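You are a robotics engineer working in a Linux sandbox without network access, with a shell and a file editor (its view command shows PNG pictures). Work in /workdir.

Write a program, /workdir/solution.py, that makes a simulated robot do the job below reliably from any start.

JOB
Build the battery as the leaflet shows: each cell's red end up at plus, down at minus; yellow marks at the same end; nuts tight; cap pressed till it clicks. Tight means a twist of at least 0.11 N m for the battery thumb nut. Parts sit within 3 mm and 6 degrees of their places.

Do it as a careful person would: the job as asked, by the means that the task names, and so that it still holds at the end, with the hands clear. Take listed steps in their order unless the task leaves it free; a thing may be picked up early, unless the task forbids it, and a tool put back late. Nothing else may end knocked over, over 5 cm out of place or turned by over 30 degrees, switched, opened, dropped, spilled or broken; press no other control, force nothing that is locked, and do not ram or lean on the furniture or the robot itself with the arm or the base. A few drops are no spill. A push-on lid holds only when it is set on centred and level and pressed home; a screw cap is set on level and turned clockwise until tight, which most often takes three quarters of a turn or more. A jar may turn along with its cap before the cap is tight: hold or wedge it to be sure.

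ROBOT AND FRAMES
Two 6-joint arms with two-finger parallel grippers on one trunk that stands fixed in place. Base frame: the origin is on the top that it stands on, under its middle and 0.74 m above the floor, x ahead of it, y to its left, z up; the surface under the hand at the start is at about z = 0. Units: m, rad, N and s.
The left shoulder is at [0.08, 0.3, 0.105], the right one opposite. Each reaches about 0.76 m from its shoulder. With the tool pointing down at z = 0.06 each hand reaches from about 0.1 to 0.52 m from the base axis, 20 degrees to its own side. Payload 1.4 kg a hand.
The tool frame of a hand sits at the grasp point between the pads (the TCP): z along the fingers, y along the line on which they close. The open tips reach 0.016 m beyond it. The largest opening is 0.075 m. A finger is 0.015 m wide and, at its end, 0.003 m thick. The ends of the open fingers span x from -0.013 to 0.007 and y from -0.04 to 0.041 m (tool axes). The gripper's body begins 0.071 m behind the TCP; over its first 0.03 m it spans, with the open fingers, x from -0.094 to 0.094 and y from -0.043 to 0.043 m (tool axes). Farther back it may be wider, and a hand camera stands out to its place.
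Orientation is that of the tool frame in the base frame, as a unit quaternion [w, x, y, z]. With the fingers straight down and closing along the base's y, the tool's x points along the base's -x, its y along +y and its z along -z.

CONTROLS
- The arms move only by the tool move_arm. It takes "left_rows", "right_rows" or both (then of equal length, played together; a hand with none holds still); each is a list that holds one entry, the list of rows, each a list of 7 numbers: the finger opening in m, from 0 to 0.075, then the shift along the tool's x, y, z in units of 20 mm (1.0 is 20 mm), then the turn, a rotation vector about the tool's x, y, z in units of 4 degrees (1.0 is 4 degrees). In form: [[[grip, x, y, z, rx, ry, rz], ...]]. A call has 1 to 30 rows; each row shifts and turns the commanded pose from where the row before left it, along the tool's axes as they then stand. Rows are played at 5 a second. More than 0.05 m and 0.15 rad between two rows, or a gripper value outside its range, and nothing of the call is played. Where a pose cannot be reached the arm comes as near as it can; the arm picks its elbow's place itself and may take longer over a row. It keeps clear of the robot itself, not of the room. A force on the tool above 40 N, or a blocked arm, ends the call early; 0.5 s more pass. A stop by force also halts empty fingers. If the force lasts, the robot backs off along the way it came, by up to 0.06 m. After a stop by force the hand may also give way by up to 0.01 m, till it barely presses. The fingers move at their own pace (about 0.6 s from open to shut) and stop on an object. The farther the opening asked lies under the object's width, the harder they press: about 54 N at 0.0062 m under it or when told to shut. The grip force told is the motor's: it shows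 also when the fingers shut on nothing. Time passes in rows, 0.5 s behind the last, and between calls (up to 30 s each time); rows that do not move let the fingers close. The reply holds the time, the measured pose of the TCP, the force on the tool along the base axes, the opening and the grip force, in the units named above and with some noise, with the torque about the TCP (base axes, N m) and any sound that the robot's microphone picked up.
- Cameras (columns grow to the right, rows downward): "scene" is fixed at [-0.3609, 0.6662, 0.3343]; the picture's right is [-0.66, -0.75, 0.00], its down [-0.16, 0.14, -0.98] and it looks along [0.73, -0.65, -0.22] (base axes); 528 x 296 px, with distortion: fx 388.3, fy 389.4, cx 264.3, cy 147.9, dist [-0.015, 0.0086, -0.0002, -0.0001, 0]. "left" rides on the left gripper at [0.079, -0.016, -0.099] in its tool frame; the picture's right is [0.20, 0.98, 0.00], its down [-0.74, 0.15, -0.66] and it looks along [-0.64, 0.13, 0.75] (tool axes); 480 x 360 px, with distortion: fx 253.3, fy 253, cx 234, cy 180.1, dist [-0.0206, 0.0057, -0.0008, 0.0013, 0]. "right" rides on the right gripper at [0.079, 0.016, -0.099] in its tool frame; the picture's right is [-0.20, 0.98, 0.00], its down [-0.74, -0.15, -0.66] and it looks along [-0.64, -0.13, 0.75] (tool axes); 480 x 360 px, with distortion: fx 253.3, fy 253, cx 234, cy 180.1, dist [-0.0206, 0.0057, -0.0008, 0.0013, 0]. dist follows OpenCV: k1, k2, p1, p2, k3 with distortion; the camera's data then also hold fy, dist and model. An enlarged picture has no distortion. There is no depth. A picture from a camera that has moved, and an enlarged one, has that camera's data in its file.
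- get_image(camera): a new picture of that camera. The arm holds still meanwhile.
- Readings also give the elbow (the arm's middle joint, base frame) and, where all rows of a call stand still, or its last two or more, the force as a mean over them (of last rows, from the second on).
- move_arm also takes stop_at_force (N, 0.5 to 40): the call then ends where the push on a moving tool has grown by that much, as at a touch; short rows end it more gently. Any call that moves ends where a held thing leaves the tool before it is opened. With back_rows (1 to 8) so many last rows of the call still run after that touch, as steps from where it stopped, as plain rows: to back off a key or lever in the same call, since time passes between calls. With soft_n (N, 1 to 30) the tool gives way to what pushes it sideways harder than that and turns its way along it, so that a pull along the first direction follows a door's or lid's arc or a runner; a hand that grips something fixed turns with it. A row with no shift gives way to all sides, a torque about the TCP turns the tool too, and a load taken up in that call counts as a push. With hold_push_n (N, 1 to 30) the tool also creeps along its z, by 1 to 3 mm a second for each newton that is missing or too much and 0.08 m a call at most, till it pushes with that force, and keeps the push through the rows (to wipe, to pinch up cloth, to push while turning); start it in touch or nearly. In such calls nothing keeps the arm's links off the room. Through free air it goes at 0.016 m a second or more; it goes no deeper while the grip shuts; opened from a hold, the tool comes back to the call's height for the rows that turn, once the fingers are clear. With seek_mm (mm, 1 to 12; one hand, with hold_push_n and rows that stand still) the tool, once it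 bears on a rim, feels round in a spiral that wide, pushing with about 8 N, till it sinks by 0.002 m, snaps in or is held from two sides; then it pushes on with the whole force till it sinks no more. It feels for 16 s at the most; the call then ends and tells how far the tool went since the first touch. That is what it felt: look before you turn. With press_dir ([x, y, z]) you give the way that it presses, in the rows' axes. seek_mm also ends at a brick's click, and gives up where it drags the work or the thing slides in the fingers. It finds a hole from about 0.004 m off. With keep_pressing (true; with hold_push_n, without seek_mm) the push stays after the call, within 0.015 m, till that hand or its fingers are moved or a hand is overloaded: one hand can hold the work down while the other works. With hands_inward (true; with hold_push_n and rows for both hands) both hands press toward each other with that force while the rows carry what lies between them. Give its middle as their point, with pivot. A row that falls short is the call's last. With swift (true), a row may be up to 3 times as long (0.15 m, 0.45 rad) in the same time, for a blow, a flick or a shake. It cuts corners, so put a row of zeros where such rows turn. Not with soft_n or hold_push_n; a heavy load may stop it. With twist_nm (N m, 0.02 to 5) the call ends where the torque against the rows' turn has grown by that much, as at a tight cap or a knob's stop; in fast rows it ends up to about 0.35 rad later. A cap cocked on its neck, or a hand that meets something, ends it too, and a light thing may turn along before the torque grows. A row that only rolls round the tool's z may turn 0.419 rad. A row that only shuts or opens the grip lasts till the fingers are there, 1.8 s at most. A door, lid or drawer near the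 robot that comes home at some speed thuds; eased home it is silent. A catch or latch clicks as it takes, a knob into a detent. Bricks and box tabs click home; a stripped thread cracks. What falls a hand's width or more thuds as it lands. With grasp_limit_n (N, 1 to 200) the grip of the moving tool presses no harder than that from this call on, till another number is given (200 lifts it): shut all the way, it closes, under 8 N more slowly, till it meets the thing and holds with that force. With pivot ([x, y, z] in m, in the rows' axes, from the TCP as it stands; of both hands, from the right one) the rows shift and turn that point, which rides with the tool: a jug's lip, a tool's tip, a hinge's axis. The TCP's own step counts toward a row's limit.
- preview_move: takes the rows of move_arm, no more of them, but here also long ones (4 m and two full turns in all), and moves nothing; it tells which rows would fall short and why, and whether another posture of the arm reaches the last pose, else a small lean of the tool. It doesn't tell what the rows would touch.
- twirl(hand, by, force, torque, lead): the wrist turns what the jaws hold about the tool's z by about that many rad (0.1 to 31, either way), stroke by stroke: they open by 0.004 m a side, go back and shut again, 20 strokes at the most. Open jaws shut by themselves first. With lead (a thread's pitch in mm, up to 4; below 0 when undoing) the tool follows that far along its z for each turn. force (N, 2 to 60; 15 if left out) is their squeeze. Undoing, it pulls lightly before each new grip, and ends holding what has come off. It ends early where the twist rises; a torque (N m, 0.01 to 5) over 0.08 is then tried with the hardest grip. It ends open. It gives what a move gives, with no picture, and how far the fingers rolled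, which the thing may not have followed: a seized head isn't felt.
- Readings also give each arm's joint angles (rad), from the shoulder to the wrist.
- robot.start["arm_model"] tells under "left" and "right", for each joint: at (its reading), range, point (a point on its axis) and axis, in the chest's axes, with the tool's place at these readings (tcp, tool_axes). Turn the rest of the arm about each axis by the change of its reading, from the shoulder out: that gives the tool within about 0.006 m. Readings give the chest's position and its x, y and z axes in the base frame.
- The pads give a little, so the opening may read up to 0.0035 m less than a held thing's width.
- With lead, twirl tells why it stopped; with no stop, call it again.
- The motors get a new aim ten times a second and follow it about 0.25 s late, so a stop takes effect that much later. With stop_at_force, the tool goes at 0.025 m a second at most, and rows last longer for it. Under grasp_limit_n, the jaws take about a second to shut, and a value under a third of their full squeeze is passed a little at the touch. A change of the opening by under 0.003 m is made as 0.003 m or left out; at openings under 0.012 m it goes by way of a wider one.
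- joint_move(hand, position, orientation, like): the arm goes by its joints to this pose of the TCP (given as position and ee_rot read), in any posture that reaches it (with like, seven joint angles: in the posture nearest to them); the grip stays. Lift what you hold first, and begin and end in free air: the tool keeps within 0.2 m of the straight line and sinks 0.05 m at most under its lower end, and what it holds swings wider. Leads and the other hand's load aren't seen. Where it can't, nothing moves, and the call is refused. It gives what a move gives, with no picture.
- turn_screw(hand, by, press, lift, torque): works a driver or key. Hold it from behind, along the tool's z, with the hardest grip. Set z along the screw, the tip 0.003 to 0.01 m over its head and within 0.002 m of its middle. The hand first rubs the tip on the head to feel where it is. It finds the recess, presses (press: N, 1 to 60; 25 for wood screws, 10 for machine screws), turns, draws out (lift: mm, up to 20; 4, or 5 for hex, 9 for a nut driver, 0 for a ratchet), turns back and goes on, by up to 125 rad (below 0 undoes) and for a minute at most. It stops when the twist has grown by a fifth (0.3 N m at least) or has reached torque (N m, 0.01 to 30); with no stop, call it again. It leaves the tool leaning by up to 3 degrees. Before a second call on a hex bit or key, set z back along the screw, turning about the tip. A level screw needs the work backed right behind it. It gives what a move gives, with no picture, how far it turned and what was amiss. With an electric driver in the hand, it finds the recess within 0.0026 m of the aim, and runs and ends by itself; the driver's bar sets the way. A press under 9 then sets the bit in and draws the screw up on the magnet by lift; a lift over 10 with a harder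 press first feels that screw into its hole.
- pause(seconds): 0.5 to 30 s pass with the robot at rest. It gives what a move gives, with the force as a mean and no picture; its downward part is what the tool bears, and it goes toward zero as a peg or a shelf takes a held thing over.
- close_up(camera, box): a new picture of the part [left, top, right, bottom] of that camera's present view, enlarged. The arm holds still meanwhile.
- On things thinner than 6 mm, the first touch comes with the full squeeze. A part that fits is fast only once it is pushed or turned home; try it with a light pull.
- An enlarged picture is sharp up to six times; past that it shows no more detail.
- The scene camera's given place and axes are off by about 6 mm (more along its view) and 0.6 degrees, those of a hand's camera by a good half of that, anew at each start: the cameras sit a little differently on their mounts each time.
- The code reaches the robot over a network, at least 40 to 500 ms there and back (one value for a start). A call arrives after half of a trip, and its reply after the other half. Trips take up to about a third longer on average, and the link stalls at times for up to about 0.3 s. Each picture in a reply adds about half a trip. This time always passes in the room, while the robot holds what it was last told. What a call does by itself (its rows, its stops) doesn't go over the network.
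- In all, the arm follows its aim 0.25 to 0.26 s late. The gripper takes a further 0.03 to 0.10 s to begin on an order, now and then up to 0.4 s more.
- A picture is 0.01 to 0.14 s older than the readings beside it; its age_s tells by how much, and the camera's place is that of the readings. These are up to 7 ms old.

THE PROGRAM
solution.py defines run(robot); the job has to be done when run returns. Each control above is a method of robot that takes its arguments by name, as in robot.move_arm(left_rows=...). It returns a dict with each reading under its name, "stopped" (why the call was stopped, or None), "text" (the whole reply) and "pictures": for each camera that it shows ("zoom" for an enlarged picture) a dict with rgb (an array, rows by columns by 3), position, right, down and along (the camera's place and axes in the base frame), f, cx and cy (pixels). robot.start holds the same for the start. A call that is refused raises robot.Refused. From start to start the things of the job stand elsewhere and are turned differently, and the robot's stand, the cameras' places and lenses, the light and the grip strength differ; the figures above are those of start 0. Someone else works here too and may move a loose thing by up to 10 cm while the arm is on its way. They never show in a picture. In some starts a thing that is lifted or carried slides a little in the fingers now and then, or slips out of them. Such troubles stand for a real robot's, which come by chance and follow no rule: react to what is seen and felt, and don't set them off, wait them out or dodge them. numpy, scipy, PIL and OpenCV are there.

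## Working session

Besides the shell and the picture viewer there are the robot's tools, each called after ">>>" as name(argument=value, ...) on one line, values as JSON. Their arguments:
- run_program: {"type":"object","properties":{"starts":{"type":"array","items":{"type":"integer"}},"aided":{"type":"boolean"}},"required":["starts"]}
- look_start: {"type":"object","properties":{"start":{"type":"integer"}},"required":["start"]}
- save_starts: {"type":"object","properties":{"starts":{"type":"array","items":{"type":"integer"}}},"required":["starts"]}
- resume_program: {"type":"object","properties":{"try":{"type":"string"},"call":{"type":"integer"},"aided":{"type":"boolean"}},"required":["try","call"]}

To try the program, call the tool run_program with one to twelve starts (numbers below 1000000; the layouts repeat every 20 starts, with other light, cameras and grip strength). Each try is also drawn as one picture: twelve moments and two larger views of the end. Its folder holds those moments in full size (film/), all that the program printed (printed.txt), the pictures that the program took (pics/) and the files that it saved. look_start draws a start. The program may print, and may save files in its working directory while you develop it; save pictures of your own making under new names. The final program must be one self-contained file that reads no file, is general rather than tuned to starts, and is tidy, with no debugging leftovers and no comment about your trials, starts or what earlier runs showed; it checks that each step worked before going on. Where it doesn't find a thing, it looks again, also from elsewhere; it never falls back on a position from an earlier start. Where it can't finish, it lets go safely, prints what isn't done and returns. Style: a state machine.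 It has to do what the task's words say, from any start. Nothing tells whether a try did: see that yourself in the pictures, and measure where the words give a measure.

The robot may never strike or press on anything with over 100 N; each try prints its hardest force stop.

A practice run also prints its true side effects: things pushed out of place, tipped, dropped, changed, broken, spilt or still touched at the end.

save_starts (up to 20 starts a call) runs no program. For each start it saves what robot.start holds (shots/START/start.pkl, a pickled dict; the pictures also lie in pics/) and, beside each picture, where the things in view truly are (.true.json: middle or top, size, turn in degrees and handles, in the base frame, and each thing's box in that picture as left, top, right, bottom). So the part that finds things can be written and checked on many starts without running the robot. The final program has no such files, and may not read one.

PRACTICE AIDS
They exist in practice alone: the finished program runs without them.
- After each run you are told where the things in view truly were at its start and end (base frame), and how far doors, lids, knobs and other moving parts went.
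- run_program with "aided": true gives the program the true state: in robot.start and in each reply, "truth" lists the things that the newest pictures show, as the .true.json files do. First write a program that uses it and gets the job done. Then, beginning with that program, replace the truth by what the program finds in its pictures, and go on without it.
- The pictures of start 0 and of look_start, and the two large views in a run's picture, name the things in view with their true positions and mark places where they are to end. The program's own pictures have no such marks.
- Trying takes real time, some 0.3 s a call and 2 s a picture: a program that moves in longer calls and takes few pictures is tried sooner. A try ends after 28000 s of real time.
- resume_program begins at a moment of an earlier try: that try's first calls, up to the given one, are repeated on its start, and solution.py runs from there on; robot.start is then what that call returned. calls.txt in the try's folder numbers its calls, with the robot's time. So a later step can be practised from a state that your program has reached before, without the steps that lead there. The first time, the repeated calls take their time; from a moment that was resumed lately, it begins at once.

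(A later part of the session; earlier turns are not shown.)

```bash
cd /workdir; cat src/s1_geom.py src/s2_shapes.py
```

```text
"""Builds the six-cell battery as its leaflet shows.

The hand cameras find the parts by fitting their shapes to the pictures, and the arms are
calibrated on the cradle.  A state machine then takes the leaflet's steps one by one: find the
part, take it (passing it between the hands where reach or its way up demands), set it in,
check the result.  Lengths are in metres, except in the tables of shapes, which use mm.
"""
import copy
import math

import cv2
import numpy as np
from scipy.sparse.csgraph import dijkstra
from scipy.spatial import ConvexHull
from scipy.spatial.transform import Rotation

MM = 1e-3
DEG = math.pi / 180
EX, EY, EZ = np.eye(3)
RANDOM = np.random.default_rng(0)


class Setback(Exception):
    """A step did not go as planned; the state machine looks again and retries."""


# ---------------------------------------------------------------------------------------------
# Poses, as 4 x 4 matrices

def frame(place=(0, 0, 0), turn=(0, 0, 0)):
    """Pose from a place and a rotation vector, or many poses from arrays of them."""
    place, turn = np.broadcast_arrays(np.asarray(place, float), np.asarray(turn, float))
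    pose = np.zeros(place.shape[:-1] + (4, 4))
    matrices = Rotation.from_rotvec(turn.reshape(-1, 3).copy()).as_matrix()
    pose[..., :3, :3] = matrices.reshape(place.shape + (3,))
    pose[..., :3, 3] = place
    pose[..., 3, 3] = 1
    return pose


def frame_of_axes(x, y, z, place):
    pose = frame(place)
    left, _, right = np.linalg.svd(np.column_stack([x, y, z]))
    pose[:3, :3] = left @ right
    return pose


def spin(angles, axis=EZ):
    return frame(turn=np.multiply.outer(angles, axis))


def inverse(pose):
    return np.linalg.inv(pose)


def apply(pose, points):
    """Points of a frame in its parent's axes; a stack of poses gives a stack of results."""
    points = np.asarray(points, float)
    if points.ndim == 1:
        return pose[..., :3, :3] @ points + pose[..., :3, 3]
    return points @ np.swapaxes(pose[..., :3, :3], -1, -2) + pose[..., None, :3, 3]


def turn_of(pose):
    return Rotation.from_matrix(pose[..., :3, :3]).as_rotvec()


def change(start, end):
    """Shift and turn that lead from one pose to another, in the first one's axes."""
    step = inverse(start) @ end
    return np.r_[step[:3, 3], turn_of(step)]


def nudged(pose, step):
    return pose @ frame(step[:3], step[3:6])


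def shifted(pose, offset):
    """The pose moved along the base axes."""
    return frame(offset) @ pose


def turned_about(point, angles):
    """Clockwise turns, as seen from above, about the upright through a point."""
    return frame(point) @ spin(-angles) @ frame(-point)


def length(vectors):
    return np.linalg.norm(vectors, axis=-1)


def unit(vectors):
    return vectors / (length(vectors)[..., None] + 1e-12)


def heading(pose):
    return math.atan2(pose[1, 0], pose[0, 0])


def lean(pose):
    """Angle between a pose's z and the vertical."""
    return math.acos(np.clip(pose[2, 2], -1, 1))


def around(point, radius):
    """The point and six others at a distance from it."""
    return point + radius * np.r_[np.zeros((1, 3)), np.eye(3), -np.eye(3)]


def spread(shift_mm, turn_deg):
    """Standard deviations of a pose along and about its own axes."""
    return np.r_[np.ones(3) * shift_mm * MM, np.ones(3) * turn_deg * DEG]


# ---------------------------------------------------------------------------------------------
# Shapes of the things and of the hand

COLOURS = {
    'table': (74, 113, 96), 'beige': (140, 133, 115), 'red': (198, 66, 60), 'green': (70, 118, 70),
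    'orange': (208, 112, 56), 'copper': (128, 76, 42), 'yellow': (205, 165, 54), 'board': (54, 88, 60),
    'blue': (60, 100, 186), 'navy': (25, 45, 90), 'white': (230, 231, 232), 'paper': (200, 196, 184),
    'steel': (165, 166, 165), 'mirror': (108, 108, 95), 'grey': (126, 131, 137), 'shade': (90, 94, 99),
    'slate': (82, 84, 88), 'rod': (76, 88, 80), 'finger': (56, 56, 56), 'dark': (38, 38, 39)}
COLOUR_INDEX = {name: index for index, name in enumerate(COLOURS)}


class Solid:
    """Upright prism over a rounded rectangle; a very thin one is a mark on a face."""

    def __init__(self, colour, size, radius, z, at=(0, 0), fillet=0.0, edges=True):
        self.colour = COLOUR_INDEX[colour]
        self.half = np.r_[size, z[1] - z[0]] * MM / 2
        self.centre = np.r_[at, (z[0] + z[1]) / 2] * MM
        self.radius, self.fillet, self.edges = radius * MM, fillet * MM, edges
        self.is_mark = z[1] - z[0] < 0.2
        self.faces = ((1,) if z[0] > 0 else (-1,)) if self.is_mark else (1, -1)
        self.reach = length(self.half)
        angles = np.linspace(0, 2 * math.pi, 32 if radius else 4, endpoint=False)
        normals = np.c_[np.cos(angles), np.sin(angles), 0 * angles]
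        offsets = np.abs(normals[:, :2]) @ (self.half[:2] - self.radius) + self.radius
        self.normals = np.r_[normals, [EZ, -EZ]]
        self.offsets = np.r_[offsets, self.half[2], self.half[2]] + self.normals @ self.centre
        self.rim, self.outward = self.outline(int(np.clip(1.2 * sum(size), 20, 120)))

    def outline(self, count):
        """Evenly spaced points round the prism at mid height, with their outward normals."""
        quarter = np.linspace(0, math.pi / 2, 13)
        angles = np.concatenate([quarter + k * math.pi / 2 for k in range(4)] + [[2 * math.pi]])
        signs = np.repeat([[1, 1], [-1, 1], [-1, -1], [1, -1], [1, 1]], [13, 13, 13, 13, 1], axis=0)
        path = signs * (self.half[:2] - self.radius) + self.radius * np.c_[np.cos(angles), np.sin(angles)]
        run = np.r_[0, np.cumsum(length(np.diff(path, axis=0)) + 1e-9)]
        stations = (np.arange(count) + 0.5) / count * run[-1]
        x, y, angle = (np.interp(stations, run, values) for values in (*path.T, angles))
        return np.c_[x, y, 0 * x] + self.centre, np.c_[np.cos(angle), np.sin(angle), 0 * x]

    def placed(self, pose):
        """A copy moved by a pose that keeps it upright or turns it over."""
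        solid, shift = copy.copy(self), apply(pose, self.centre) - self.centre
        solid.centre, solid.rim = self.centre + shift, self.rim + shift
        solid.offsets = self.offsets + self.normals @ shift
        solid.faces = [up * round(pose[2, 2]) for up in self.faces]
        return solid

    def distance(self, points):
        """Signed distance of points from the surface."""
        over = np.abs(points - self.centre) - self.half
        flat = over[..., :2] + self.radius
        side = length(np.maximum(flat, 0)) + np.minimum(flat.max(-1), 0) - self.radius
        return (np.hypot(np.maximum(side, 0), np.maximum(over[..., 2], 0))
                + np.minimum(np.maximum(side, over[..., 2]), 0))

    def skin(self, pitch):
        """Points on the faces, with their normals."""
        steps = [((np.arange(n) + 0.5) / n * 2 - 1) * half for half in self.half
                 for n in [max(1, round(2 * half / pitch))]]
        rim, outward = self.outline(max(8, int(4 * self.half[:2].sum() / pitch)))
        grid = np.array([(x, y, 0) for x in steps[0] for y in steps[1]]) + self.centre
        grid = grid[self.distance(grid) < 0]
        points = [grid + up * self.half[2] * EZ for up in self.faces]
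        normals = [np.tile(up * EZ, (len(grid), 1)) for up in self.faces]
        if not self.is_mark:
            points += [rim + z * EZ for z in steps[2]]
            normals += [outward] * len(steps[2])
        return np.vstack(points), np.vstack(normals)

    def contour(self, eye):
        """Points on the edges as seen from the eye, and directions leading out across them."""
        facing = (self.outward * (eye - self.rim)).sum(1)
        along = np.cross(EZ, self.outward)
        points, across = [], []
        for up in self.faces:
            cap_seen = up * (eye[2] - self.centre[2]) > self.half[2]
            loop = self.rim + up * self.half[2] * EZ
            corner = self.outward + up * EZ
            out = unit(np.cross(along, loop - eye))
            out *= np.sign((out * corner).sum(1))[:, None]
            keep = (facing > 0) != cap_seen
            if self.is_mark:
                keep = np.full(len(loop), cap_seen)
                out *= np.sign((out * self.outward).sum(1))[:, None]
            points.append((loop + self.fillet * (out - corner))[keep])
            across.append(out[keep])
        if not self.is_mark:
            count = int(np.clip(self.half[2] / MM, 2, 30))
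            heights = ((np.arange(count) + 0.5) / count * 2 - 1) * (self.half[2] - self.fillet)
            bearing = math.atan2(*(eye - self.centre)[1::-1])
            for hand in (1, -1):
                out = EX
                for _ in range(3):
                    out = np.array([math.cos(bearing + hand * math.pi / 2),
                                    math.sin(bearing + hand * math.pi / 2), 0])
                    pivot = self.centre + np.sign(out) * (self.half - self.radius) + self.radius * out
                    bearing = math.atan2(*(eye - pivot)[1::-1])
                points.append(pivot + np.outer(heights, EZ))
                across.append(np.tile(out, (count, 1)))
        return np.vstack(points), np.vstack(across)


class Hull:
    """Convex body that only hides what lies behind it."""

    def __init__(self, corners, margin):
        planes = ConvexHull(corners).equations
        self.normals, self.offsets = planes[:, :3], margin - planes[:, 3]
        self.centre = corners.mean(0)
        self.reach = length(corners - self.centre).max() + 2 * margin
        self.colour = COLOUR_INDEX['finger']


def disc(colour, diameter, z, at=(0, 0), **options):
    return Solid(colour, (diameter, diameter), diameter / 2, z, at, **options)


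def layer(z, number=1):
    return z, z + 0.02 * number


class Kind:
    """A sort of thing: its solids, the coloured spots that give it away and how it can lie.

    Of a thing that is told by its top alone, only the colours that are open to the sky count.
    """

    def __init__(self, name, solids, anchors, symmetry=1, lies=(), by_top=False):
        self.name, self.solids, self.symmetry = name, solids, symmetry
        self.bulk = [solid for solid in solids if not solid.is_mark]
        self.low = np.min([solid.centre - solid.half for solid in self.bulk], axis=0)
        self.high = np.max([solid.centre + solid.half for solid in self.bulk], axis=0)
        self.middle = (self.low + self.high) / 2
        self.radius = length(self.high - self.middle)
        self.corners = np.stack(np.meshgrid(*np.c_[self.low, self.high]), -1).reshape(-1, 3)
        self.anchors = [(COLOUR_INDEX[colour], np.array(place) * MM, area * MM * MM)
                        for colour, place, area in anchors]
        pitch = length(self.high - self.low) / 28
        rows = []
        for solid in solids:
            step = solid.half[:2].min() / 6 if solid.is_mark else pitch
            points, normals = solid.skin(step)
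            bare = np.all([other.distance(points + 1e-5 * normals) > 0 for other in solids], axis=0)
            rows.append(np.c_[points, normals, np.tile((solid.colour, step ** 2), (len(points), 1))][bare])
        rows = np.vstack(rows)
        if by_top:
            above = rows[:, :3] + np.arange(1, 100, 3)[:, None, None] * MM * EZ
            rows = rows[(rows[:, 5] > 0) & np.all([solid.distance(above) > 0 for solid in self.bulk], axis=(0, 1))]
        self.patches = []
        for colour in np.unique(rows[:, 6]):
            own = rows[rows[:, 6] == colour]
            weight = own[:, 7].sum() ** 0.3
            own = own[RANDOM.permutation(len(own))[:120]]
            self.patches.append((int(colour), own[:, :3], own[:, 3:6], weight))
        self.hull = np.vstack([points for solid in self.bulk for points in (
            solid.skin(max(pitch * 1.5, 7 * MM))[0], *(solid.rim[::3] + up * solid.half[2] * EZ for up in (1, -1)))])
        self.rests = [self.resting(frame(turn=np.array(turn) * DEG)) for turn in ((0, 0, 0), *lies)]

    def alike(self, pose, like):
        """The pose turned, as the thing's symmetry allows, to be nearest to another one."""
        angle = heading(inverse(pose) @ like)
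        if self.symmetry:
            angle = round(angle * self.symmetry / (2 * math.pi)) * 2 * math.pi / self.symmetry
        return pose @ spin(angle)

    def resting(self, turn):
        """The turned thing with its middle over the origin and its lowest point at z = 0."""
        middle = apply(turn, self.middle)
        return shifted(turn, (-middle[0], -middle[1], -apply(turn, self.hull)[:, 2].min()))


ROD_X, ROD_TOP, CRADLE_TOP = 52, 96, 32
POCKETS = [(0, 12.5), (0, -12.5), (-25, 12.5), (-25, -12.5), (25, 12.5), (25, -12.5)]


def is_plus(pocket):
    """The red rings, as the leaflet has them with the yellow end towards +x."""
    return (pocket[0] == 0) == (pocket[1] > 0)


CRADLE = Kind('cradle', [
    Solid('slate', (81.8, 58), 5, (3, CRADLE_TOP), fillet=0.6), Solid('slate', (124, 58), 8, (0, 3), fillet=0.3),
    disc('yellow', 14, (3, 19.6), (ROD_X, 0), fillet=0.4), disc('slate', 14, (3, 19.6), (-ROD_X, 0)),
    *[disc('rod', 4, (19.6, 84.4), (x, 0)) for x in (ROD_X, -ROD_X)],
    *[disc('white', 4.05, (84.4, 95), (x, 0)) for x in (ROD_X, -ROD_X)],
    *[disc('white', 2.4, (95, ROD_TOP), (x, 0), edges=False) for x in (ROD_X, -ROD_X)],
    *[disc('red' if is_plus(at) else 'white', 25.2, layer(CRADLE_TOP), at) for at in POCKETS],
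    *[disc('dark', 21.6, layer(CRADLE_TOP, 2), at, edges=False) for at in POCKETS]],
    anchors=[('red', (0, 12.5, CRADLE_TOP), 120), ('yellow', (ROD_X, 0, 14), 250)])
CELL = Kind('cell', [
    disc('green', 21.3, (0, 58), fillet=0.45), disc('red', 21.22, (58, 70), fillet=0.75),
    disc('steel', 8, layer(70), edges=False), disc('steel', 17.6, layer(-0.02), edges=False)],
    anchors=[('red', (0, 0, 66), 400)], symmetry=0,
    lies=[(0, 90, 0), (180, 0, 0)])
HOLDER = Kind('top holder', [
    Solid('grey', (124, 58), 8.2, (0, 14), fillet=0.6),
    *[disc('yellow', 10, layer(14), (47, y)) for y in (17, -17)],
    *[disc('dark', 4.6, layer(14), (x, 0)) for x in (ROD_X, -ROD_X)],
    *[Solid('shade', (39.4, 12.4), 0, layer(14), (-12.5, y)) for y in (12.5, -12.5)],
    Solid('shade', (17.4, 43.4), 0, layer(14), (22, 0))],
    anchors=[('yellow', (47, 17, 14), 78)])
BAR = Kind('link bar', [
    Solid('orange', (26, 11), 1, (2, 10), fillet=1), Solid('copper', (37.6, 10.8), 0.5, (0, 2.4), fillet=0.4)],
    anchors=[('orange', (0, 0, 6), 380)], symmetry=2, lies=[(90, 0, 0), (180, 0, 0)])
BLOCK = Kind('terminal block', [
    Solid('yellow', (8.1, 15.5), 1.5, (9.5, 22), fillet=0.85), Solid('board', (15.5, 41.7), 0.6, (0, 9.5), fillet=0.6),
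    *[disc('steel', 5.4, layer(9.5), (0, y), edges=False) for y in (15, -15)]],
    anchors=[('yellow', (0, 0, 17), 200)], symmetry=2, lies=[(0, 90, 0)])
COVER = Kind('cover', [
    Solid('blue', (124, 58), 8.2, (0, 10), fillet=0.8), Solid('dark', (10.4, 18.4), 0, layer(10), (22, 0)),
    *[disc('navy', 4.7, layer(10), (x, 0)) for x in (ROD_X, -ROD_X)]],
    anchors=[('blue', (0, 0, 8), 7000)])
NUT = Kind('thumb nut', [
    disc('mirror', 17, (0, 12), edges=False), disc('steel', 17.4, layer(12)), disc('dark', 3.8, layer(12, 2))],
    anchors=[('steel', (0, 0, 11), 230), ('dark', (0, 0, 12), 11)], symmetry=0, lies=[(0, 90, 0)])
CAP = Kind('dust cap', [Solid('red', (14, 22), 2, (0, 13), fillet=1)],
           anchors=[('red', (0, 0, 6.5), 380)], symmetry=2, lies=[(0, 90, 0), (90, 0, 0)])
KIT_TRAY = Kind('kit tray', [
    Solid('beige', (260, 220), 10, (0, 4)),
    *[Solid('beige', (244, 3.5), 0, (4, 10), (0, y)) for y in (108.2, -108.2)],
    *[Solid('beige', (3.5, 204), 0, (4, 10), (x, 0)) for x in (128.2, -128.2)],
    *[disc('beige', 6, (4, 10), (x, y), edges=False) for x in (125, -125) for y in (105, -105)]],
    anchors=[], symmetry=2)
CELL_TRAY = Kind('cell tray', [Solid('beige', (190, 150), 10, (0, 10)),
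                               Solid('beige', (150, 100), 10, (10, 20), edges=False)], anchors=[], symmetry=2)
LEAFLET = Kind('leaflet', [Solid('paper', (325, 420), 0, (-150, 0), (162.5, 0))], anchors=[])
WALL = Kind('wall', [Solid('paper', (300, 3000), 0, (0, 1500), (150, 0))], anchors=[])
LEAFLET_SLOPE, LEAFLET_DEPTH = 54.5 * DEG, 0.193
TRAY_FLOOR = 4 * MM


class Thing:
    def __init__(self, kind, pose):
        self.kind, self.pose = kind, pose

    @property
    def middle(self):
        return apply(self.pose, self.kind.middle)

    def distance(self, points):
        local = apply(inverse(self.pose), points)
        return np.min([solid.distance(local) for solid in self.kind.bulk], axis=0)

    def overlaps(self, other):
        core = (self.kind.hull + self.kind.middle) / 2
        return other.distance(apply(self.pose, core)).min() < 0


# A finger by height: the tool's z, its back and front edge in x, and its thickness.
FINGER = np.array([(16, -6, 7, 3), (7, -13, 7, 4.6), (-13, -32, 7, 7), (-33, -55, 7, 13),
                   (-55, -100, 7, 21)]) * MM
TIP_Z = FINGER[0, 0]
FULL_GAP = 0.075


def hand_hulls(gap):
    """The fingers and the gripper's body, as they hide things from the hand's camera."""
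    hulls = []
    for hand in (1, -1):
        levels = [[(x, hand * (gap / 2 + y), z) for x in (back, front) for y in (0, thickness)]
                  for z, back, front, thickness in FINGER]
        hulls += [Hull(np.vstack(levels[i:j]), 0.7 * MM) for i, j in ((0, 3), (2, 5))]
    body = [(x, y, z) for x in (-0.105, 0.008) for y in (-0.065, 0.065) for z in (-0.054, -0.095)]
    return hulls + [Hull(np.array(body), 2 * MM)]


def hand_spheres(gap):
    """Spheres (x, y, z, radius) that fill the hand and its camera."""
    spheres = []
    for z in np.r_[14.5:0:-3.5, -2:-20:-5, -24:-55:-9] * MM:
        back, front, thickness = (np.interp(-z, -FINGER[:, 0], FINGER[:, k]) for k in (1, 2, 3))
        radius = thickness / 2
        for x in np.linspace(back + radius, front - radius, 2 + int((front - back) / (1.5 * thickness))):
            spheres += [(x, hand * (gap / 2 + radius), z, radius) for hand in (1, -1)]
    spheres += [(x, y, z, 0.011) for x in np.linspace(-0.096, -0.002, 7)
                for y in np.linspace(-0.038, 0.038, 6) for z in (-0.066, -0.088)]
    spheres += [(x, y, -0.111, 0.02) for x, y in ((0.082, 0.014), (0.082, -0.014), (0.045, 0), (0.01, 0))]
    return np.array(spheres)


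# The room that the robot keeps free round its hand when it nears itself, as spheres.
HAND_BULK = np.array([(-0.002, 0, -0.005, 0.025), (-0.025, 0, -0.065, 0.088), (-0.075, 0, -0.075, 0.04),
                      (0.08, 0, -0.11, 0.035), (0.025, 0, -0.115, 0.03)])
```

```bash
cd /workdir; cat src/s3_vision.py
```

```text
# ---------------------------------------------------------------------------------------------
# Pictures: colours, what hides what, and fitting shapes to edges

def colour_features(rgb):
    """Two measures of hue that shade leaves alone, and the brightness."""
    logs = np.log(np.asarray(rgb, np.float32) + 8)
    return np.stack([logs[..., 0] - logs[..., 1], logs[..., 1] - logs[..., 2], logs.mean(-1)], -1)


PALETTE = colour_features(list(COLOURS.values()))
TABLE, BEIGE = COLOUR_INDEX['table'], COLOUR_INDEX['beige']


def likeness(features, colour):
    """How well colour features suit colours of the palette, from 0 to 1."""
    model = PALETTE[colour]
    strength, hue = length(model[..., :2]), unit(model[..., :2] + 1e-4)
    off = features - model
    along = (off[..., :2] * hue).sum(-1) / (0.08 + 0.33 * strength)
    across = (off[..., 0] * hue[..., 1] - off[..., 1] * hue[..., 0]) / (0.07 + 0.09 * strength)
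    bright = off[..., 2] / (0.5 + 0.3 * strength)
    return np.exp(-(along ** 2 + across ** 2 + bright ** 2) / 2)


def cast(eye, points, bodies):
    """Follows rays from the eye through points.

    Bodies are (pose, solids) pairs.  Gives for each ray the share of the way to its point at
    which it first hits, the colour there, and the number of the body and of its solid.
    """
    rays = points - eye
    first = np.full(len(rays), np.inf)
    colour, owner = np.full(len(rays), TABLE), np.full((len(rays), 2), -1)
    for number, (pose, solids) in enumerate(bodies):
        origin, local = apply(inverse(pose), eye), rays @ pose[:3, :3]
        centres = np.array([solid.centre for solid in solids]) - origin
        misses = (centres ** 2).sum(1) - (unit(local) @ centres.T) ** 2
        for index, solid in enumerate(solids):
            near = np.flatnonzero(misses[:, index] < solid.reach ** 2)
            if len(near):
                slopes = local[near] @ solid.normals.T + 1e-12
                shares = (solid.offsets - solid.normals @ origin) / slopes
                enter = np.where(slopes < 0, shares, -np.inf).max(1)
                leave = np.where(slopes > 0, shares, np.inf).min(1)
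                hit = (0 < enter) & (enter < leave) & (enter < first[near])
                near = near[hit]
                first[near], colour[near], owner[near] = enter[hit], solid.colour, (number, index)
    return first, colour, owner


class View:
    """A hand camera's picture, with the state of its arm."""

    def __init__(self, arm, picture):
        self.arm, self.joints, self.slack, self.read_pose = arm, arm.joints, arm.slack, arm.read_pose
        self.hand = hand_hulls(arm.gap)
        self.focal, self.centre = picture['f'], np.array([picture['cx'], picture['cy']])
        self.size = np.array(picture['rgb'].shape[1::-1])
        self.rgb = cv2.GaussianBlur(picture['rgb'].astype(np.float32), (0, 0), 0.7)
        self.features = colour_features(self.rgb)
        self.features -= self.colour_cast()
        self.maps = {}
        self.settle()
        self.free = self.mask([(self.tool, self.hand)])

    def colour_cast(self):
        """The camera's error of colour and brightness, judged by the table's green."""
        sample, tint = self.features[::4, ::4].reshape(-1, 3), self.arm.tint
        for _ in range(3):
            table = sample[likeness(sample - tint, TABLE) > 0.3]
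            if len(table) < 0.15 * len(sample):
                return self.arm.tint
            tint = np.median(table, axis=0) - PALETTE[TABLE]
        self.arm.tint = (self.arm.tint + tint) / 2
        return tint

    def settle(self):
        """Takes the camera's pose from the arm's calibration as it now stands."""
        self.tool = self.arm.error(self.joints, self.slack) @ self.read_pose
        self.pose = self.tool @ self.arm.camera
        self.eye = self.pose[:3, 3]

    def project(self, points):
        """Pixels and depths of points."""
        local = (points - self.eye) @ self.pose[:3, :3]
        depth = np.maximum(local[..., 2], 1e-3)
        return self.focal * local[..., :2] / depth[..., None] + self.centre, depth

    def ray(self, pixel):
        return self.pose[:3, :3] @ np.r_[(pixel - self.centre) / self.focal, 1]

    def within(self, pixels, margin=0):
        return np.all((pixels >= margin) & (pixels <= self.size - 1 - margin), axis=-1)

    def mask(self, bodies):
        """Picture that is 0 where the bodies show and 1 elsewhere."""
        columns, rows = np.meshgrid(*(np.arange(1.5, size, 4) for size in self.size))
        local = np.c_[(np.c_[columns.ravel(), rows.ravel()] - self.centre) / self.focal, np.ones(rows.size)]
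        clear = cast(self.eye, apply(self.pose, local), bodies)[2][:, 0] < 0
        clear = cv2.erode(clear.reshape(rows.shape).astype(np.uint8), None)
        return cv2.resize(clear, tuple(self.size), interpolation=cv2.INTER_NEAREST)

    def look_up(self, image, points):
        """An image's values where points show, and which of the points are in free view."""
        pixels = self.project(points)[0]
        column, row = np.moveaxis(np.clip(pixels + 0.5, 0, self.size - 1).astype(int), -1, 0)
        return image[row, column], self.within(pixels) & (self.free[row, column] > 0)

    def colour_map(self, colour, grown=0):
        """Where a colour shows rather than the table or a tray, with its patches grown by some pixels."""
        if (colour, grown) not in self.maps:
            if grown:
                image = cv2.dilate(self.colour_map(colour), None, iterations=grown)
            else:
                image = likeness(self.features, colour)
                if colour not in (TABLE, BEIGE, COLOUR_INDEX['mirror'], COLOUR_INDEX['rod']):
                    image *= np.minimum(image / (self.colour_map(TABLE) + self.colour_map(BEIGE) + 1e-3), 1)
            self.maps[colour, grown] = image
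        return self.maps[colour, grown]

    def shows_table(self):
        return self.colour_map(TABLE) > 0.3

    def shows_tray(self):
        return self.colour_map(BEIGE) > 0.4

    def shows_print(self):
        """Where fine dark detail lies on a pale ground."""
        bright = np.ascontiguousarray(self.features[..., 2])
        detail = cv2.morphologyEx(bright, cv2.MORPH_BLACKHAT, np.ones((5, 5))) > 0.12
        pale = (length(self.features[..., :2]) < 0.2) & (bright > 4.75)
        detail, pale = (cv2.blur(image.astype(np.float32), (31, 31)) for image in (detail, pale))
        return (detail > 0.04) & (pale > 0.45)

    def blobs(self, colour):
        """Middles and areas of the patches of a colour, in pixels."""
        patches = ((self.colour_map(colour) > 0.25) & (self.free > 0)).astype(np.uint8)
        _, _, stats, middles = cv2.connectedComponentsWithStats(patches)
        return [(middle, area) for middle, area in zip(middles[1:], stats[1:, 4]) if area >= 8]

    def bodies(self, things):
        return [(thing.pose, thing.kind.solids) for thing in things] + [(self.tool, self.hand)]

    def colour_score(self, kind, poses, leeway=0.3 * MM):
        """How well the colours in the picture suit a thing at each of several poses."""
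        grown = min(int(leeway * self.focal / self.project(poses[0, :3, 3])[1] + 0.5), 10)
        total, weights = np.zeros(len(poses)), np.zeros(len(poses))
        for colour, points, normals, weight in kind.patches:
            places = apply(poses, points)
            facing = np.maximum((normals @ np.swapaxes(poses[:, :3, :3], 1, 2) * unit(self.eye - places)).sum(2), 0)
            values, seen = self.look_up(self.colour_map(colour, grown), places)
            weight = weight * (facing.mean(1) + 1e-9) ** -0.7
            total += weight * (facing * np.where(seen, np.minimum(2.5 * values, 1), 0.35)).mean(1)
            weights += weight * facing.mean(1)
        return total / weights

    def edges(self, things, others):
        """Where the things' edges should show: points, ways across them, colours inside and outside."""
        rows = []
        for number, thing in enumerate(things):
            eye = apply(inverse(thing.pose), self.eye)
            for index, solid in enumerate(thing.kind.solids):
                if solid.edges:
                    points, across = solid.contour(eye)
                    rows.append(np.c_[apply(thing.pose, points), across @ thing.pose[:3, :3].T,
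                                      np.tile((number, index, 0.35 * MM + 0.6 * solid.fillet), (len(points), 1))])
        rows = np.vstack(rows)
        rows = rows[self.within(self.project(rows[:, :3])[0], 4)]
        points, across, owner, offset = rows[:, :3], rows[:, 3:6], rows[:, 6:8], rows[:, 8:]
        share, colour, hit = cast(self.eye, np.r_[points - offset * across, points + offset * across],
                                  self.bodies(things + others))
        count = len(points)
        inner, outer = colour[:count], colour[count:]
        overhung = (hit[count:, 0] != owner[:, 0]) & (share[count:] < 0.98)
        keep = np.all(hit[:count] == owner, axis=1) & (inner != outer) & ~overhung
        return points[keep], across[keep], inner[keep], outer[keep]

    def find_edges(self, pixels, normals, inner, outer, windows):
        """Distance along each normal to the edge that suits best, and how good that edge is."""
        reach = int(windows.max()) + 4
        stations = np.arange(-reach, reach + 1)
        grid = (pixels[:, None] + normals[:, None] * stations[:, None]).astype(np.float32)
        rgb, features = (cv2.remap(image, grid, None, cv2.INTER_LINEAR, borderMode=cv2.BORDER_REPLICATE)
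                         for image in (self.rgb, self.features))
        slope = length(rgb[:, 2:] - rgb[:, :-2])
        before, here, after = slope[:, 1:-3], slope[:, 2:-2], slope[:, 3:-1]
        inside, outside = features[:, 1:-5], features[:, 5:-1]
        contrast = np.minimum(length((inside - outside) * (1, 1, 0.7)) / 0.35, 1)
        own, other = (likeness(inside, colour[:, None]) ** 0.3 for colour in (inner, outer))
        beyond_own, beyond_other = (likeness(outside, colour[:, None]) ** 0.3 for colour in (inner, outer))
        quality = contrast * np.clip(0.5 + own - other + beyond_other - beyond_own, 0.05, 1) * np.minimum(0.2 + own, 1)
        quality *= (here >= before) & (here > after) & (here > 4)
        offsets = stations[3:-3] + (before - after) / (2 * np.minimum(before - 2 * here + after, -1e-3))
        best = np.argmax(quality * np.exp(-(stations[3:-3] / windows[:, None]) ** 2), axis=1)
        picked = np.arange(len(best)), best
        return np.clip(offsets[picked], -reach, reach), quality[picked]


class Fit:
    """Moves a rigid group of things till its edges lie on those in the pictures.

    The group may shift along and turn about the axes of the pivot, by about the given spreads.
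    """

    def __init__(self, things, views, others, pivot, spreads, windows=(4, 2.5, 1.5, 1, 0.6)):
        self.things, self.pivot = things, pivot
        self.moved = [Thing(thing.kind, thing.pose) for thing in things]
        self.step = np.zeros(7)
        self.support = self.count = 0
        self.covariance = np.diag(spreads ** 2)
        prior = np.diag(np.r_[spreads, 0.1 * MM] ** -2.0)
        for window in windows:
            rows = np.vstack([self.measure(view, others, window * MM) for view in views])
            self.count = len(rows)
            if self.count < 8:
                self.support = 0
                return
            jacobian, (gaps, quality, noise, width) = rows[:, :7], rows[:, 7:].T
            delta = np.zeros(7)
            for scale in (0.6 * width, 0.3 * width, 0.2 * width):
                residual = gaps - jacobian @ delta
                weights = quality / (1 + (residual / np.maximum(scale, noise)) ** 2) / noise ** 2
                information = (jacobian.T * weights) @ jacobian * min(1, 60 / self.count)
                pull = (jacobian.T * weights) @ gaps * min(1, 60 / self.count)
                delta = np.linalg.solve(information + prior, pull - prior @ self.step)
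            self.step += delta
            self.support = np.mean((np.abs(gaps - jacobian @ delta) < 3 * noise) & (quality > 0.25))
            for moved, thing in zip(self.moved, things):
                moved.pose = self.motion @ thing.pose
            self.covariance = np.linalg.inv(information + prior)[:6, :6]

    @property
    def motion(self):
        return nudged(self.pivot, self.step) @ inverse(self.pivot)

    @property
    def pose(self):
        return self.moved[0].pose

    def measure(self, view, others, window):
        """One row for each edge point: its Jacobian, gap, quality, noise and window, all in metres."""
        points, across, inner, outer = view.edges(self.moved, others)
        if not len(points):
            return np.zeros((0, 11))
        pixels, depth = view.project(points)
        sight = unit(points - view.eye)
        along = view.project(points + 1e-4 * np.cross(sight, across))[0] - pixels
        normals = unit(np.c_[along[:, 1], -along[:, 0]])
        gain = ((view.project(points + 1e-4 * across)[0] - pixels) * normals).sum(1) / 1e-4
        normals *= np.sign(gain)[:, None]
        out = unit(across - sight * (across * sight).sum(1)[:, None])
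        pixel = np.abs((across * out).sum(1) / gain)
        windows = np.clip(window / pixel, 2, 40)
        offsets, quality = view.find_edges(pixels, normals, inner, outer, windows)
        out = out @ self.pivot[:3, :3]
        lever = apply(inverse(self.pivot), points) - self.step[:3]
        return np.c_[out, np.cross(lever, out), np.ones(len(out)), offsets * pixel - self.step[6], quality,
                     np.hypot(0.4 * pixel, 0.12 * MM), windows * pixel]

    def accept(self):
        for thing, moved in zip(self.things, self.moved):
            thing.pose = moved.pose


def on_level(eye, ray, level=0.0):
    return eye + ray * (level - eye[2]) / ray[2]


def guesses(view, kind, landing):
    """Likely poses of things of a kind, from the patches of their telling colours."""
    for colour, anchor, area in kind.anchors:
        for middle, pixels in view.blobs(colour):
            ray = view.ray(middle)
            if ray[2] > -0.25:
                continue
            for rest in kind.rests:
                round_about = kind.symmetry == 0 and abs(rest[2, 2]) > 0.9
                poses = spin(np.arange(0, 360, 360 if round_about else 10) * DEG) @ rest
                anchors = apply(poses, anchor)
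                place = landing(view.eye - anchors[0, 2] * EZ, ray) + anchors[0, 2] * EZ
                if not 0.15 < pixels * (view.project(place)[1] / view.focal) ** 2 / area < 3.5:
                    continue
                poses[:, :3, 3] += place - anchors
                shift = math.sqrt(area) / 6 + 1 * MM
                scores = view.colour_score(kind, poses, min(shift, 2 * MM))
                if scores.max() > 0.35:
                    yield climb(view, kind, poses[np.argsort(-scores)[:4]], shift)


def climb(view, kind, poses, shift):
    """Improves resting poses by trying others round them; gives the best score and its pose."""
    steps = np.random.default_rng(1).normal(size=(40, 3)) * (np.arange(40) > 0)[:, None]
    for scale in (1, 0.6, 0.3):
        moves = frame(steps * (shift, shift, 0) * scale, steps * (0, 0, 5 * DEG) * scale)
        pivots = frame(apply(poses, kind.middle))[:, None]
        poses = (pivots @ moves @ inverse(pivots) @ poses[:, None]).reshape(-1, 4, 4)
        scores = view.colour_score(kind, poses, scale ** 2 * 1.5 * MM)
        poses = poses[np.argsort(-scores)[:2]]
    return scores.max(), poses[0]


def detect(view, kind, others, landing, doubt):
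    """Things of a kind in a picture, the surest first."""
    found = []
    for score, pose in sorted(guesses(view, kind, landing), key=lambda guess: -guess[0]):
        if score < 0.5:
            break
        thing = Thing(kind, pose)
        spreads = spread((6, 6, 0.5), (0.7, 0.7, 8)) + doubt * np.array([0, 0, 0.15, 0.7, 0.7, 0])
        fit = Fit([thing], [view], others, frame(thing.middle), spreads)
        fit.accept()
        colours = view.colour_score(kind, thing.pose[None])[0]
        if fit.support > 0.55 and colours > 0.55 and fit.count > 25:
            found.append((fit.support * colours * (1 if lean(pose) < 0.5 else 0.9), thing))
    things = []
    for merit, thing in sorted(found, key=lambda pair: -pair[0]):
        thing.merit = merit
        if not any(thing.overlaps(other) for other in things):
            things.append(thing)
    return things
```

```bash
cd /workdir; cat src/s4_arm.py
```

```text
# ---------------------------------------------------------------------------------------------
# The arms: kinematics, calibration and plain moves

JOINTS = [0, 1, 3, 4, 5, 6]
LINK_MASSES = np.array([1.47, 0.98, 0.47, 0.4, 0.7])
RAISED = np.array([-0.5, 1.8, 1.5, math.pi / 2, 0])
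ROW_UNITS = np.r_[[0.02] * 3, [4 * DEG] * 3]
STIFFNESS = 1100
JOINT_STIFFNESS = np.array([80, 80, 80, 10, 10, 10])
SPIRAL_PITCH = 0.8 * MM

# What the calibration estimates for each arm, and how far each value is expected from zero.
OFFSETS, FLEX, PLAY, BASE, MOUNT = slice(0, 6), slice(6, 12), slice(12, 18), slice(18, 24), slice(24, 30)
ERROR_SPREAD = np.r_[np.array([2, 1, 1, 3.5, 2, 2]) * DEG, np.array([0.001, 0.15, 0.3, 0.4, 0.7, 0.001]) * DEG,
                     np.array([0.12, 0.03, 0.05, 0.05, 0.05, 0.05]) * DEG, spread((10, 8, 6), 1), spread(4, 0.4)]
PLAY_WIDTH = 0.15 * DEG


class Arm:
    """One arm.  Its poses are true ones: the readings with the calibrated errors taken out."""

    def __init__(self, link, side):
        self.link, self.side = link, side
        start = link.reading
        model, chest = start['arm_model'][side], np.array(start['chest position'])
        self.rest = np.array(model['at'])[JOINTS]
        self.limits = np.array(model['range'])[JOINTS]
        self.points = np.array(model['point'])[JOINTS] + chest
        self.axes = unit(np.array(model['axis'])[JOINTS])
        self.tool = frame_of_axes(*model['tool_axes'], np.array(model['tcp']) + chest)
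        tool, self.upright_points, axes = (a[0] for a in self.chain([0, 0, 0, 0, math.pi / 2, 0]))
        self.signs = np.sign([axes[0, 2], axes[4, 0], axes[5, 2]])
        self.wrist = np.r_[self.upright_points[5, :2], self.upright_points[4, 2]] - tool[:3, 3]
        self.wrist_length = self.upright_points[4, 2] - self.upright_points[3, 2]
        self.foot = self.points[0] * (1, 1, 0)
        picture = start['pictures'][side]
        self.lens = picture['f'], np.array([picture['cx'], picture['cy']]), np.array(picture['rgb'].shape[1::-1])
        camera = frame_of_axes(picture['right'], picture['down'], picture['along'], picture['position'])
        self.mount = inverse(self.read_pose) @ camera
        self.errors = np.zeros(len(ERROR_SPREAD))
        self.tint = np.zeros(3, np.float32)
        self.grip = FULL_GAP
        self.trailing = self.joints
        self.home = np.r_[self.joints[0], RAISED]
        self.held = self.hold = self.first_hold = self.width = None
        self.barred = []

    @property
    def read_pose(self):
        w, x, y, z = self.link.reading[self.side + '_ee_rot']
        return frame(self.link.reading[self.side + '_position'], Rotation.from_quat([x, y, z, w]).as_rotvec())

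    @property
    def joints(self):
        return np.array(self.link.reading[self.side + '_joint angles'])[JOINTS]

    @property
    def gap(self):
        return self.link.reading[self.side + '_finger_gap']

    @property
    def twist(self):
        """The torque against a clockwise turn, with the joints' friction in it."""
        return self.link.reading[self.side + '_torque'][2]

    @property
    def slack(self):
        """Where each joint stands in its play, from -1 to 1."""
        return (self.joints - self.trailing) / PLAY_WIDTH

    @property
    def pose(self):
        return self.error(self.joints, self.slack) @ self.read_pose

    @property
    def camera(self):
        """The camera's pose in the tool frame."""
        return nudged(self.mount, self.errors[MOUNT])

    @property
    def holds_askew(self):
        """Whether the fingers close at a slant to the faces of what they hold."""
        x, y, z = np.abs(self.hold[1, :3])
        return max(max(x, y) if self.held.kind.symmetry else math.hypot(x, y), z) < math.cos(6 * DEG)

    def note_reading(self):
        self.trailing = np.clip(self.trailing, self.joints - PLAY_WIDTH, self.joints + PLAY_WIDTH)
        if self.held:
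            self.held.pose = self.pose @ self.hold

    def chain(self, joints):
        """Tool poses, joint points and joint axes for rows of joint angles."""
        joints = np.atleast_2d(joints)
        turns = frame(turn=(joints - self.rest)[..., None] * self.axes)
        turns[..., :3, 3] = self.points - (turns[..., :3, :3] @ self.points[..., None])[..., 0]
        pose = np.tile(np.eye(4), (len(joints), 1, 1))
        points, axes = [], []
        for k in range(6):
            points.append(apply(pose, self.points[k]))
            axes.append(pose[:, :3, :3] @ self.axes[k])
            pose = pose @ turns[:, k]
        return pose @ self.tool, np.stack(points, 1), np.stack(axes, 1)

    def nominal_joints(self, poses):
        """Joint angles for read poses, and the angle left to the nearest limit (below 0: no reach)."""
        upright = self.upright_points
        wrist = apply(poses, self.wrist) - self.foot
        swing = np.arctan2(wrist[:, 1], wrist[:, 0])
        turn = (spin(-swing) @ poses)[:, :3, :3]
        pitch = np.arctan2(turn[:, 0, 2], turn[:, 2, 2]) % (2 * math.pi)
        side = -np.arcsin(np.clip(turn[:, 1, 2], -1, 1))
        roll = np.arctan2(turn[:, 1, 0], turn[:, 1, 1])
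        out = length(wrist[:, :2]) - self.wrist_length * np.sin(pitch) - (upright[1, 0] - upright[0, 0])
        up = wrist[:, 2] - self.wrist_length * np.cos(pitch) - upright[1, 2]
        upper, fore = length(upright[2] - upright[1]), upright[3] - upright[2]
        cosine = (out ** 2 + up ** 2 - upper ** 2 - fore @ fore) / (2 * upper * length(fore))
        bend = np.arccos(np.clip(cosine, -1, 1))
        shoulder = np.arctan2(out, up) - np.arctan2(length(fore) * np.sin(bend), upper + length(fore) * cosine)
        elbow = bend - math.atan2(fore[0], fore[2])
        joints = np.c_[self.signs[0] * swing, shoulder, elbow, pitch - shoulder - elbow,
                       math.pi / 2 + self.signs[1] * side, self.signs[2] * roll]
        room = np.minimum(joints - self.limits[:, 0], self.limits[:, 1] - joints).min(1)
        return joints, np.minimum(room, bend - 0.3)

    def error(self, joints, slack=0.0, errors=None):
        """What carries the read tool pose to the true one: joint offsets, sag, play and the stand's lean."""
        errors = self.errors if errors is None else errors
        tool, points, axes = self.chain(joints)
        centres = np.stack([points[:, 1:3].mean(1), points[:, 2:4].mean(1), points[:, 3:5].mean(1),
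                            points[:, 5], apply(tool, (-0.044, 0, -0.09))], 1)
        weights = -9.8 * LINK_MASSES * (np.arange(1, 6) >= np.arange(6)[:, None])
        levers = np.cross(centres[:, None] - points[:, :, None], EZ)
        load = np.einsum('njlk,njk,jl->nj', levers, axes, weights)
        true = self.chain(joints + errors[OFFSETS] + errors[FLEX] * load + errors[PLAY] * slack)[0]
        result = nudged(frame(self.foot), errors[BASE]) @ frame(-self.foot) @ true @ inverse(tool)
        return result if np.ndim(joints) == 2 else result[0]

    def solve(self, poses):
        """Joint angles, room to the limits and the poses to command, for true poses."""
        poses = commands = np.reshape(poses, (-1, 4, 4))
        for _ in range(2):
            commands = inverse(self.error(self.nominal_joints(commands)[0])) @ poses
        return *self.nominal_joints(commands), commands

    def pushing(self, joints, push):
        """The poses to command so that the soft joints stay at their angles and the tool pushes straight down."""
        tool, points, axes = self.chain(joints)
        levers = np.cross(axes, tool[:, None, :3, 3] - points)[..., 2]
        return self.chain(joints - np.reshape(push, (-1, 1)) * levers / JOINT_STIFFNESS)[0]

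    def spheres(self, joints):
        """True tool poses, and spheres along the upper arm, forearm and wrist."""
        tool, points, _ = self.chain(joints)
        error = self.error(np.atleast_2d(joints))
        centres = [points[:, a] + t * (points[:, a + 1] - points[:, a])
                   for a, stations in ((1, (0, 0.25, 0.5, 0.75, 1)), (2, (0.25, 0.5, 0.75, 1)), (3, (1,)))
                   for t in stations]
        centres = np.stack(centres + [points[:, 5], apply(tool, self.wrist)], 1)
        return error @ tool, centres, np.array([0.05] * 5 + [0.045] * 4 + [0.05, 0.04, 0.04])

    def rows(self, start, end, step, turn):
        """Rows that shift and turn the commanded pose as from one pose straight to another."""
        way = change(start, end)
        count = max(1, math.ceil(length(way[:3]) / step), math.ceil(length(way[3:]) / turn))
        shifts = way[:3] @ frame(turn=np.outer(np.arange(count) / count, way[3:]))[:, :3, :3]
        return [[self.grip, *(np.r_[shift, way[3:]] / count / ROW_UNITS).tolist()] for shift in shifts]

    def still(self, count=1):
        return [[self.grip] + [0.0] * 6] * count

    def rows_through(self, poses):
        return [row for start, end in zip(poses, poses[1:]) for row in self.rows(start, end, 0.04, 0.149)]

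    def shift_push(self, joints, start, end):
        """Changes the downward push of a tool that bears on something at these joint angles."""
        pushes = np.linspace(start, end, 1 + math.ceil(abs(end - start) / 8))
        self.move(self.rows_through(self.pushing(np.tile(joints, (len(pushes), 1)), pushes)))

    def play(self, rows, **options):
        """Plays rows; gives the reason if they were stopped.  Poses that the robot shuns are barred."""
        goal = self.pose
        for row in rows:
            goal = nudged(goal, row[1:] * ROW_UNITS)
        for first in range(0, len(rows), 30):
            batch = {self.side + '_rows': [rows[first:first + 30]]}
            reply = self.link.call('move_arm', **batch, **options)
            if reply['stopped']:
                return reply['stopped']
            if 'out of reach' in reply['text'] and np.any(np.abs(change(self.pose, goal)) > spread(12, 8)):
                self.barred += [self.pose, goal]
                return 'kept from its goal'
        return None

    def move(self, rows):
        stopped = self.play(rows)
        if stopped:
            raise Setback(f'the {self.side} arm was {stopped}')

    def follow(self, path):
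        """Moves along straight lines in joint space."""
        rows, last = [], self.read_pose
        for start, end in zip(path, path[1:]):
            count = 1 + int(np.abs(end - start).max() / 0.02)
            poses = self.chain(np.linspace(start, end, count + 1)[1:])[0]
            for pose, after in zip(poses, [*poses[1:], None]):
                if after is None or np.any(length(change(last, after).reshape(2, 3)) > (0.04, 0.145)):
                    rows += self.rows(last, pose, 0.045, 0.148)
                    last = pose
            rows += self.still()
        self.move(rows)

    def glide(self, pose, step=0.01):
        """Moves the command in a straight line by what the tool lacks of a pose."""
        if self.solve(pose)[1][0] < 0:
            raise Setback(f'the {self.side} arm cannot reach far enough')
        self.move(self.rows(self.pose, pose, step, 0.08))

    def settle(self, pose, tolerance=1 * MM, tries=3):
        """Brings the tool to a pose in free air, as closely as friction allows."""
        for _ in range(tries):
            self.glide(pose)
            if length(self.pose[:3, 3] - pose[:3, 3]) < tolerance:
                return

    def steer(self, pose, stride=2 * MM, way=-EZ):
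        """Goes on to a pose in free air by short steps; joints that keep moving take corrections best."""
        for _ in range(3 + int((pose - self.pose)[:3, 3] @ way / stride)):
            left = (pose - self.pose)[:3, 3] @ way
            if left < 0.7 * MM:
                return
            self.glide(shifted(pose, -max(left - stride, 0) * way))

    def feel_round(self, reach):
        """Slides a part that bears on a rim round in a widening spiral; gives whether it has found its hole."""
        start, offset = self.pose, np.zeros(3)
        for radius in np.arange(1.5 * MM, reach, SPIRAL_PITCH):
            turns = np.linspace(0, 1, 21)[1:]
            ring = (radius + SPIRAL_PITCH * turns)[:, None] * spin(2 * math.pi * turns)[:, :3, 0]
            for arc in np.split(ring, 2):
                self.move(self.rows_through(shifted(start, np.r_[[offset], arc])))
                offset, moved = arc[-1], self.pose[:3, 3] - start[:3, 3]
                if moved[2] < -0.9 * MM:
                    self.glide(shifted(self.pose, (moved - offset) * (1, 1, 0)))
                    return True
        self.glide(shifted(self.pose, -offset))
        return False

    def sink(self, depth, force, beyond=0.0, reach=0.0):
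        """Sinks by a depth and a little beyond, or till it presses with a force; gives the depth left.

        Where it is held up early, it feels round as far as the reach.
        """
        goal, spare, searches = self.pose[2, 3] - depth, force / STIFFNESS, 3 if reach else 0
        while depth + beyond > 0.5 * MM:
            if spare > 0.8 * MM:
                stride = min(depth + beyond + 0.3 * MM, spare, 0.008)
                self.glide(shifted(self.pose, -stride * EZ), 2.5 * MM)
                spare -= stride
            elif searches and depth > 1.1 * MM:
                searches = searches - 1 if self.feel_round(reach) else 0
            else:
                break
            spare += depth - (self.pose[2, 3] - goal)
            depth = self.pose[2, 3] - goal
        return depth

    def rise(self, height):
        """Goes straight up by a height, or as far as the arm can."""
        heights = np.linspace(0, height, 12)
        room = self.solve(shifted(self.pose, np.outer(heights, EZ)))[1]
        reached = heights[np.argmin(np.r_[room[1:] > min(room[0], 0) - 2 * DEG, False])]
        self.play(self.rows(self.pose, shifted(self.pose, reached * EZ), 6 * MM, 1))

    def ease(self):
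        """Takes back a downward push."""
        for _ in range(4):
            push = self.link.reading[self.side + '_contact_force'][2]
            if push < 3:
                return
            self.move(self.rows(self.pose, shifted(self.pose, (push - 1.5) / STIFFNESS * EZ), 0.01, 1) + self.still(2))

    def set_grip(self, gap, **options):
        self.grip = float(np.clip(gap, 0, FULL_GAP))
        return self.play(self.still(2), **options)


class Link:
    """The robot, with its latest readings."""

    def __init__(self, robot):
        self.robot, self.reading = robot, robot.start
        self.clicks = 0
        self.arms = [Arm(self, 'left'), Arm(self, 'right')]

    def call(self, control, **arguments):
        try:
            reply = getattr(self.robot, control)(**arguments)
        except self.robot.Refused as refusal:
            raise Setback(f'{control} was refused: {refusal}')
        self.clicks += any(sound in str(reply.get('heard')) for sound in ('click', 'snap'))
        if 'left_position' in reply:
            self.reading = reply
            for arm in self.arms:
                arm.note_reading()
        return reply


class Calibration:
    """Kalman filter over both arms' errors and the cradle's place, fed by sightings of the cradle."""

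    def __init__(self, arms):
        self.arms = arms
        self.state = np.zeros(2 * len(ERROR_SPREAD) + 3)
        self.covariance = np.diag(np.r_[ERROR_SPREAD, ERROR_SPREAD, 1, 1, 1] ** 2)

    @staticmethod
    def cradle_pose(state):
        return frame((state[-3], state[-2], 0), (0, 0, state[-1]))

    def forget_place(self, pose):
        """The cradle may have moved; the pose is where it seems to be now."""
        self.state[-3:] = *pose[:2, 3], heading(pose)
        self.covariance[-3:] = self.covariance[:, -3:] = 0
        self.covariance[-3:, -3:] = np.diag([0.1, 0.1, 0.3]) ** 2

    def update(self, view, fit):
        """Takes in one fit of the cradle, unless it disagrees with what is known."""
        arm = view.arm
        own = self.arms.index(arm) * len(ERROR_SPREAD) + np.arange(len(ERROR_SPREAD))

        def predict(state):
            errors = state[own]
            camera = arm.error(view.joints, view.slack, errors) @ view.read_pose @ nudged(arm.mount, errors[MOUNT])
            return change(fit.pivot, view.pose @ inverse(camera) @ self.cradle_pose(state) @ inverse(fit.pose) @ fit.pivot)

        state, slopes = self.state, np.zeros((6, len(self.state)))
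        for _ in range(3):
            miss = predict(state)
            for index in (*own, -3, -2, -1):
                slopes[:, index] = (predict(state + 1e-5 * (np.arange(len(state)) == index % len(state))) - miss) / 1e-5
            jitter = slopes[:, own[MOUNT]] * spread(0.3, 0.1)
            scatter = slopes @ self.covariance @ slopes.T + 2 * fit.covariance + jitter @ jitter.T
            gain = self.covariance @ slopes.T @ np.linalg.inv(scatter)
            surprise = slopes @ (state - self.state) - miss
            state = self.state + gain @ surprise
        if surprise @ np.linalg.solve(scatter, surprise) > 40:
            return False
        self.state, self.covariance = state, self.covariance - gain @ scatter @ gain.T
        for arm, errors in zip(self.arms, state[:-3].reshape(2, -1)):
            arm.errors = errors
        return True
```

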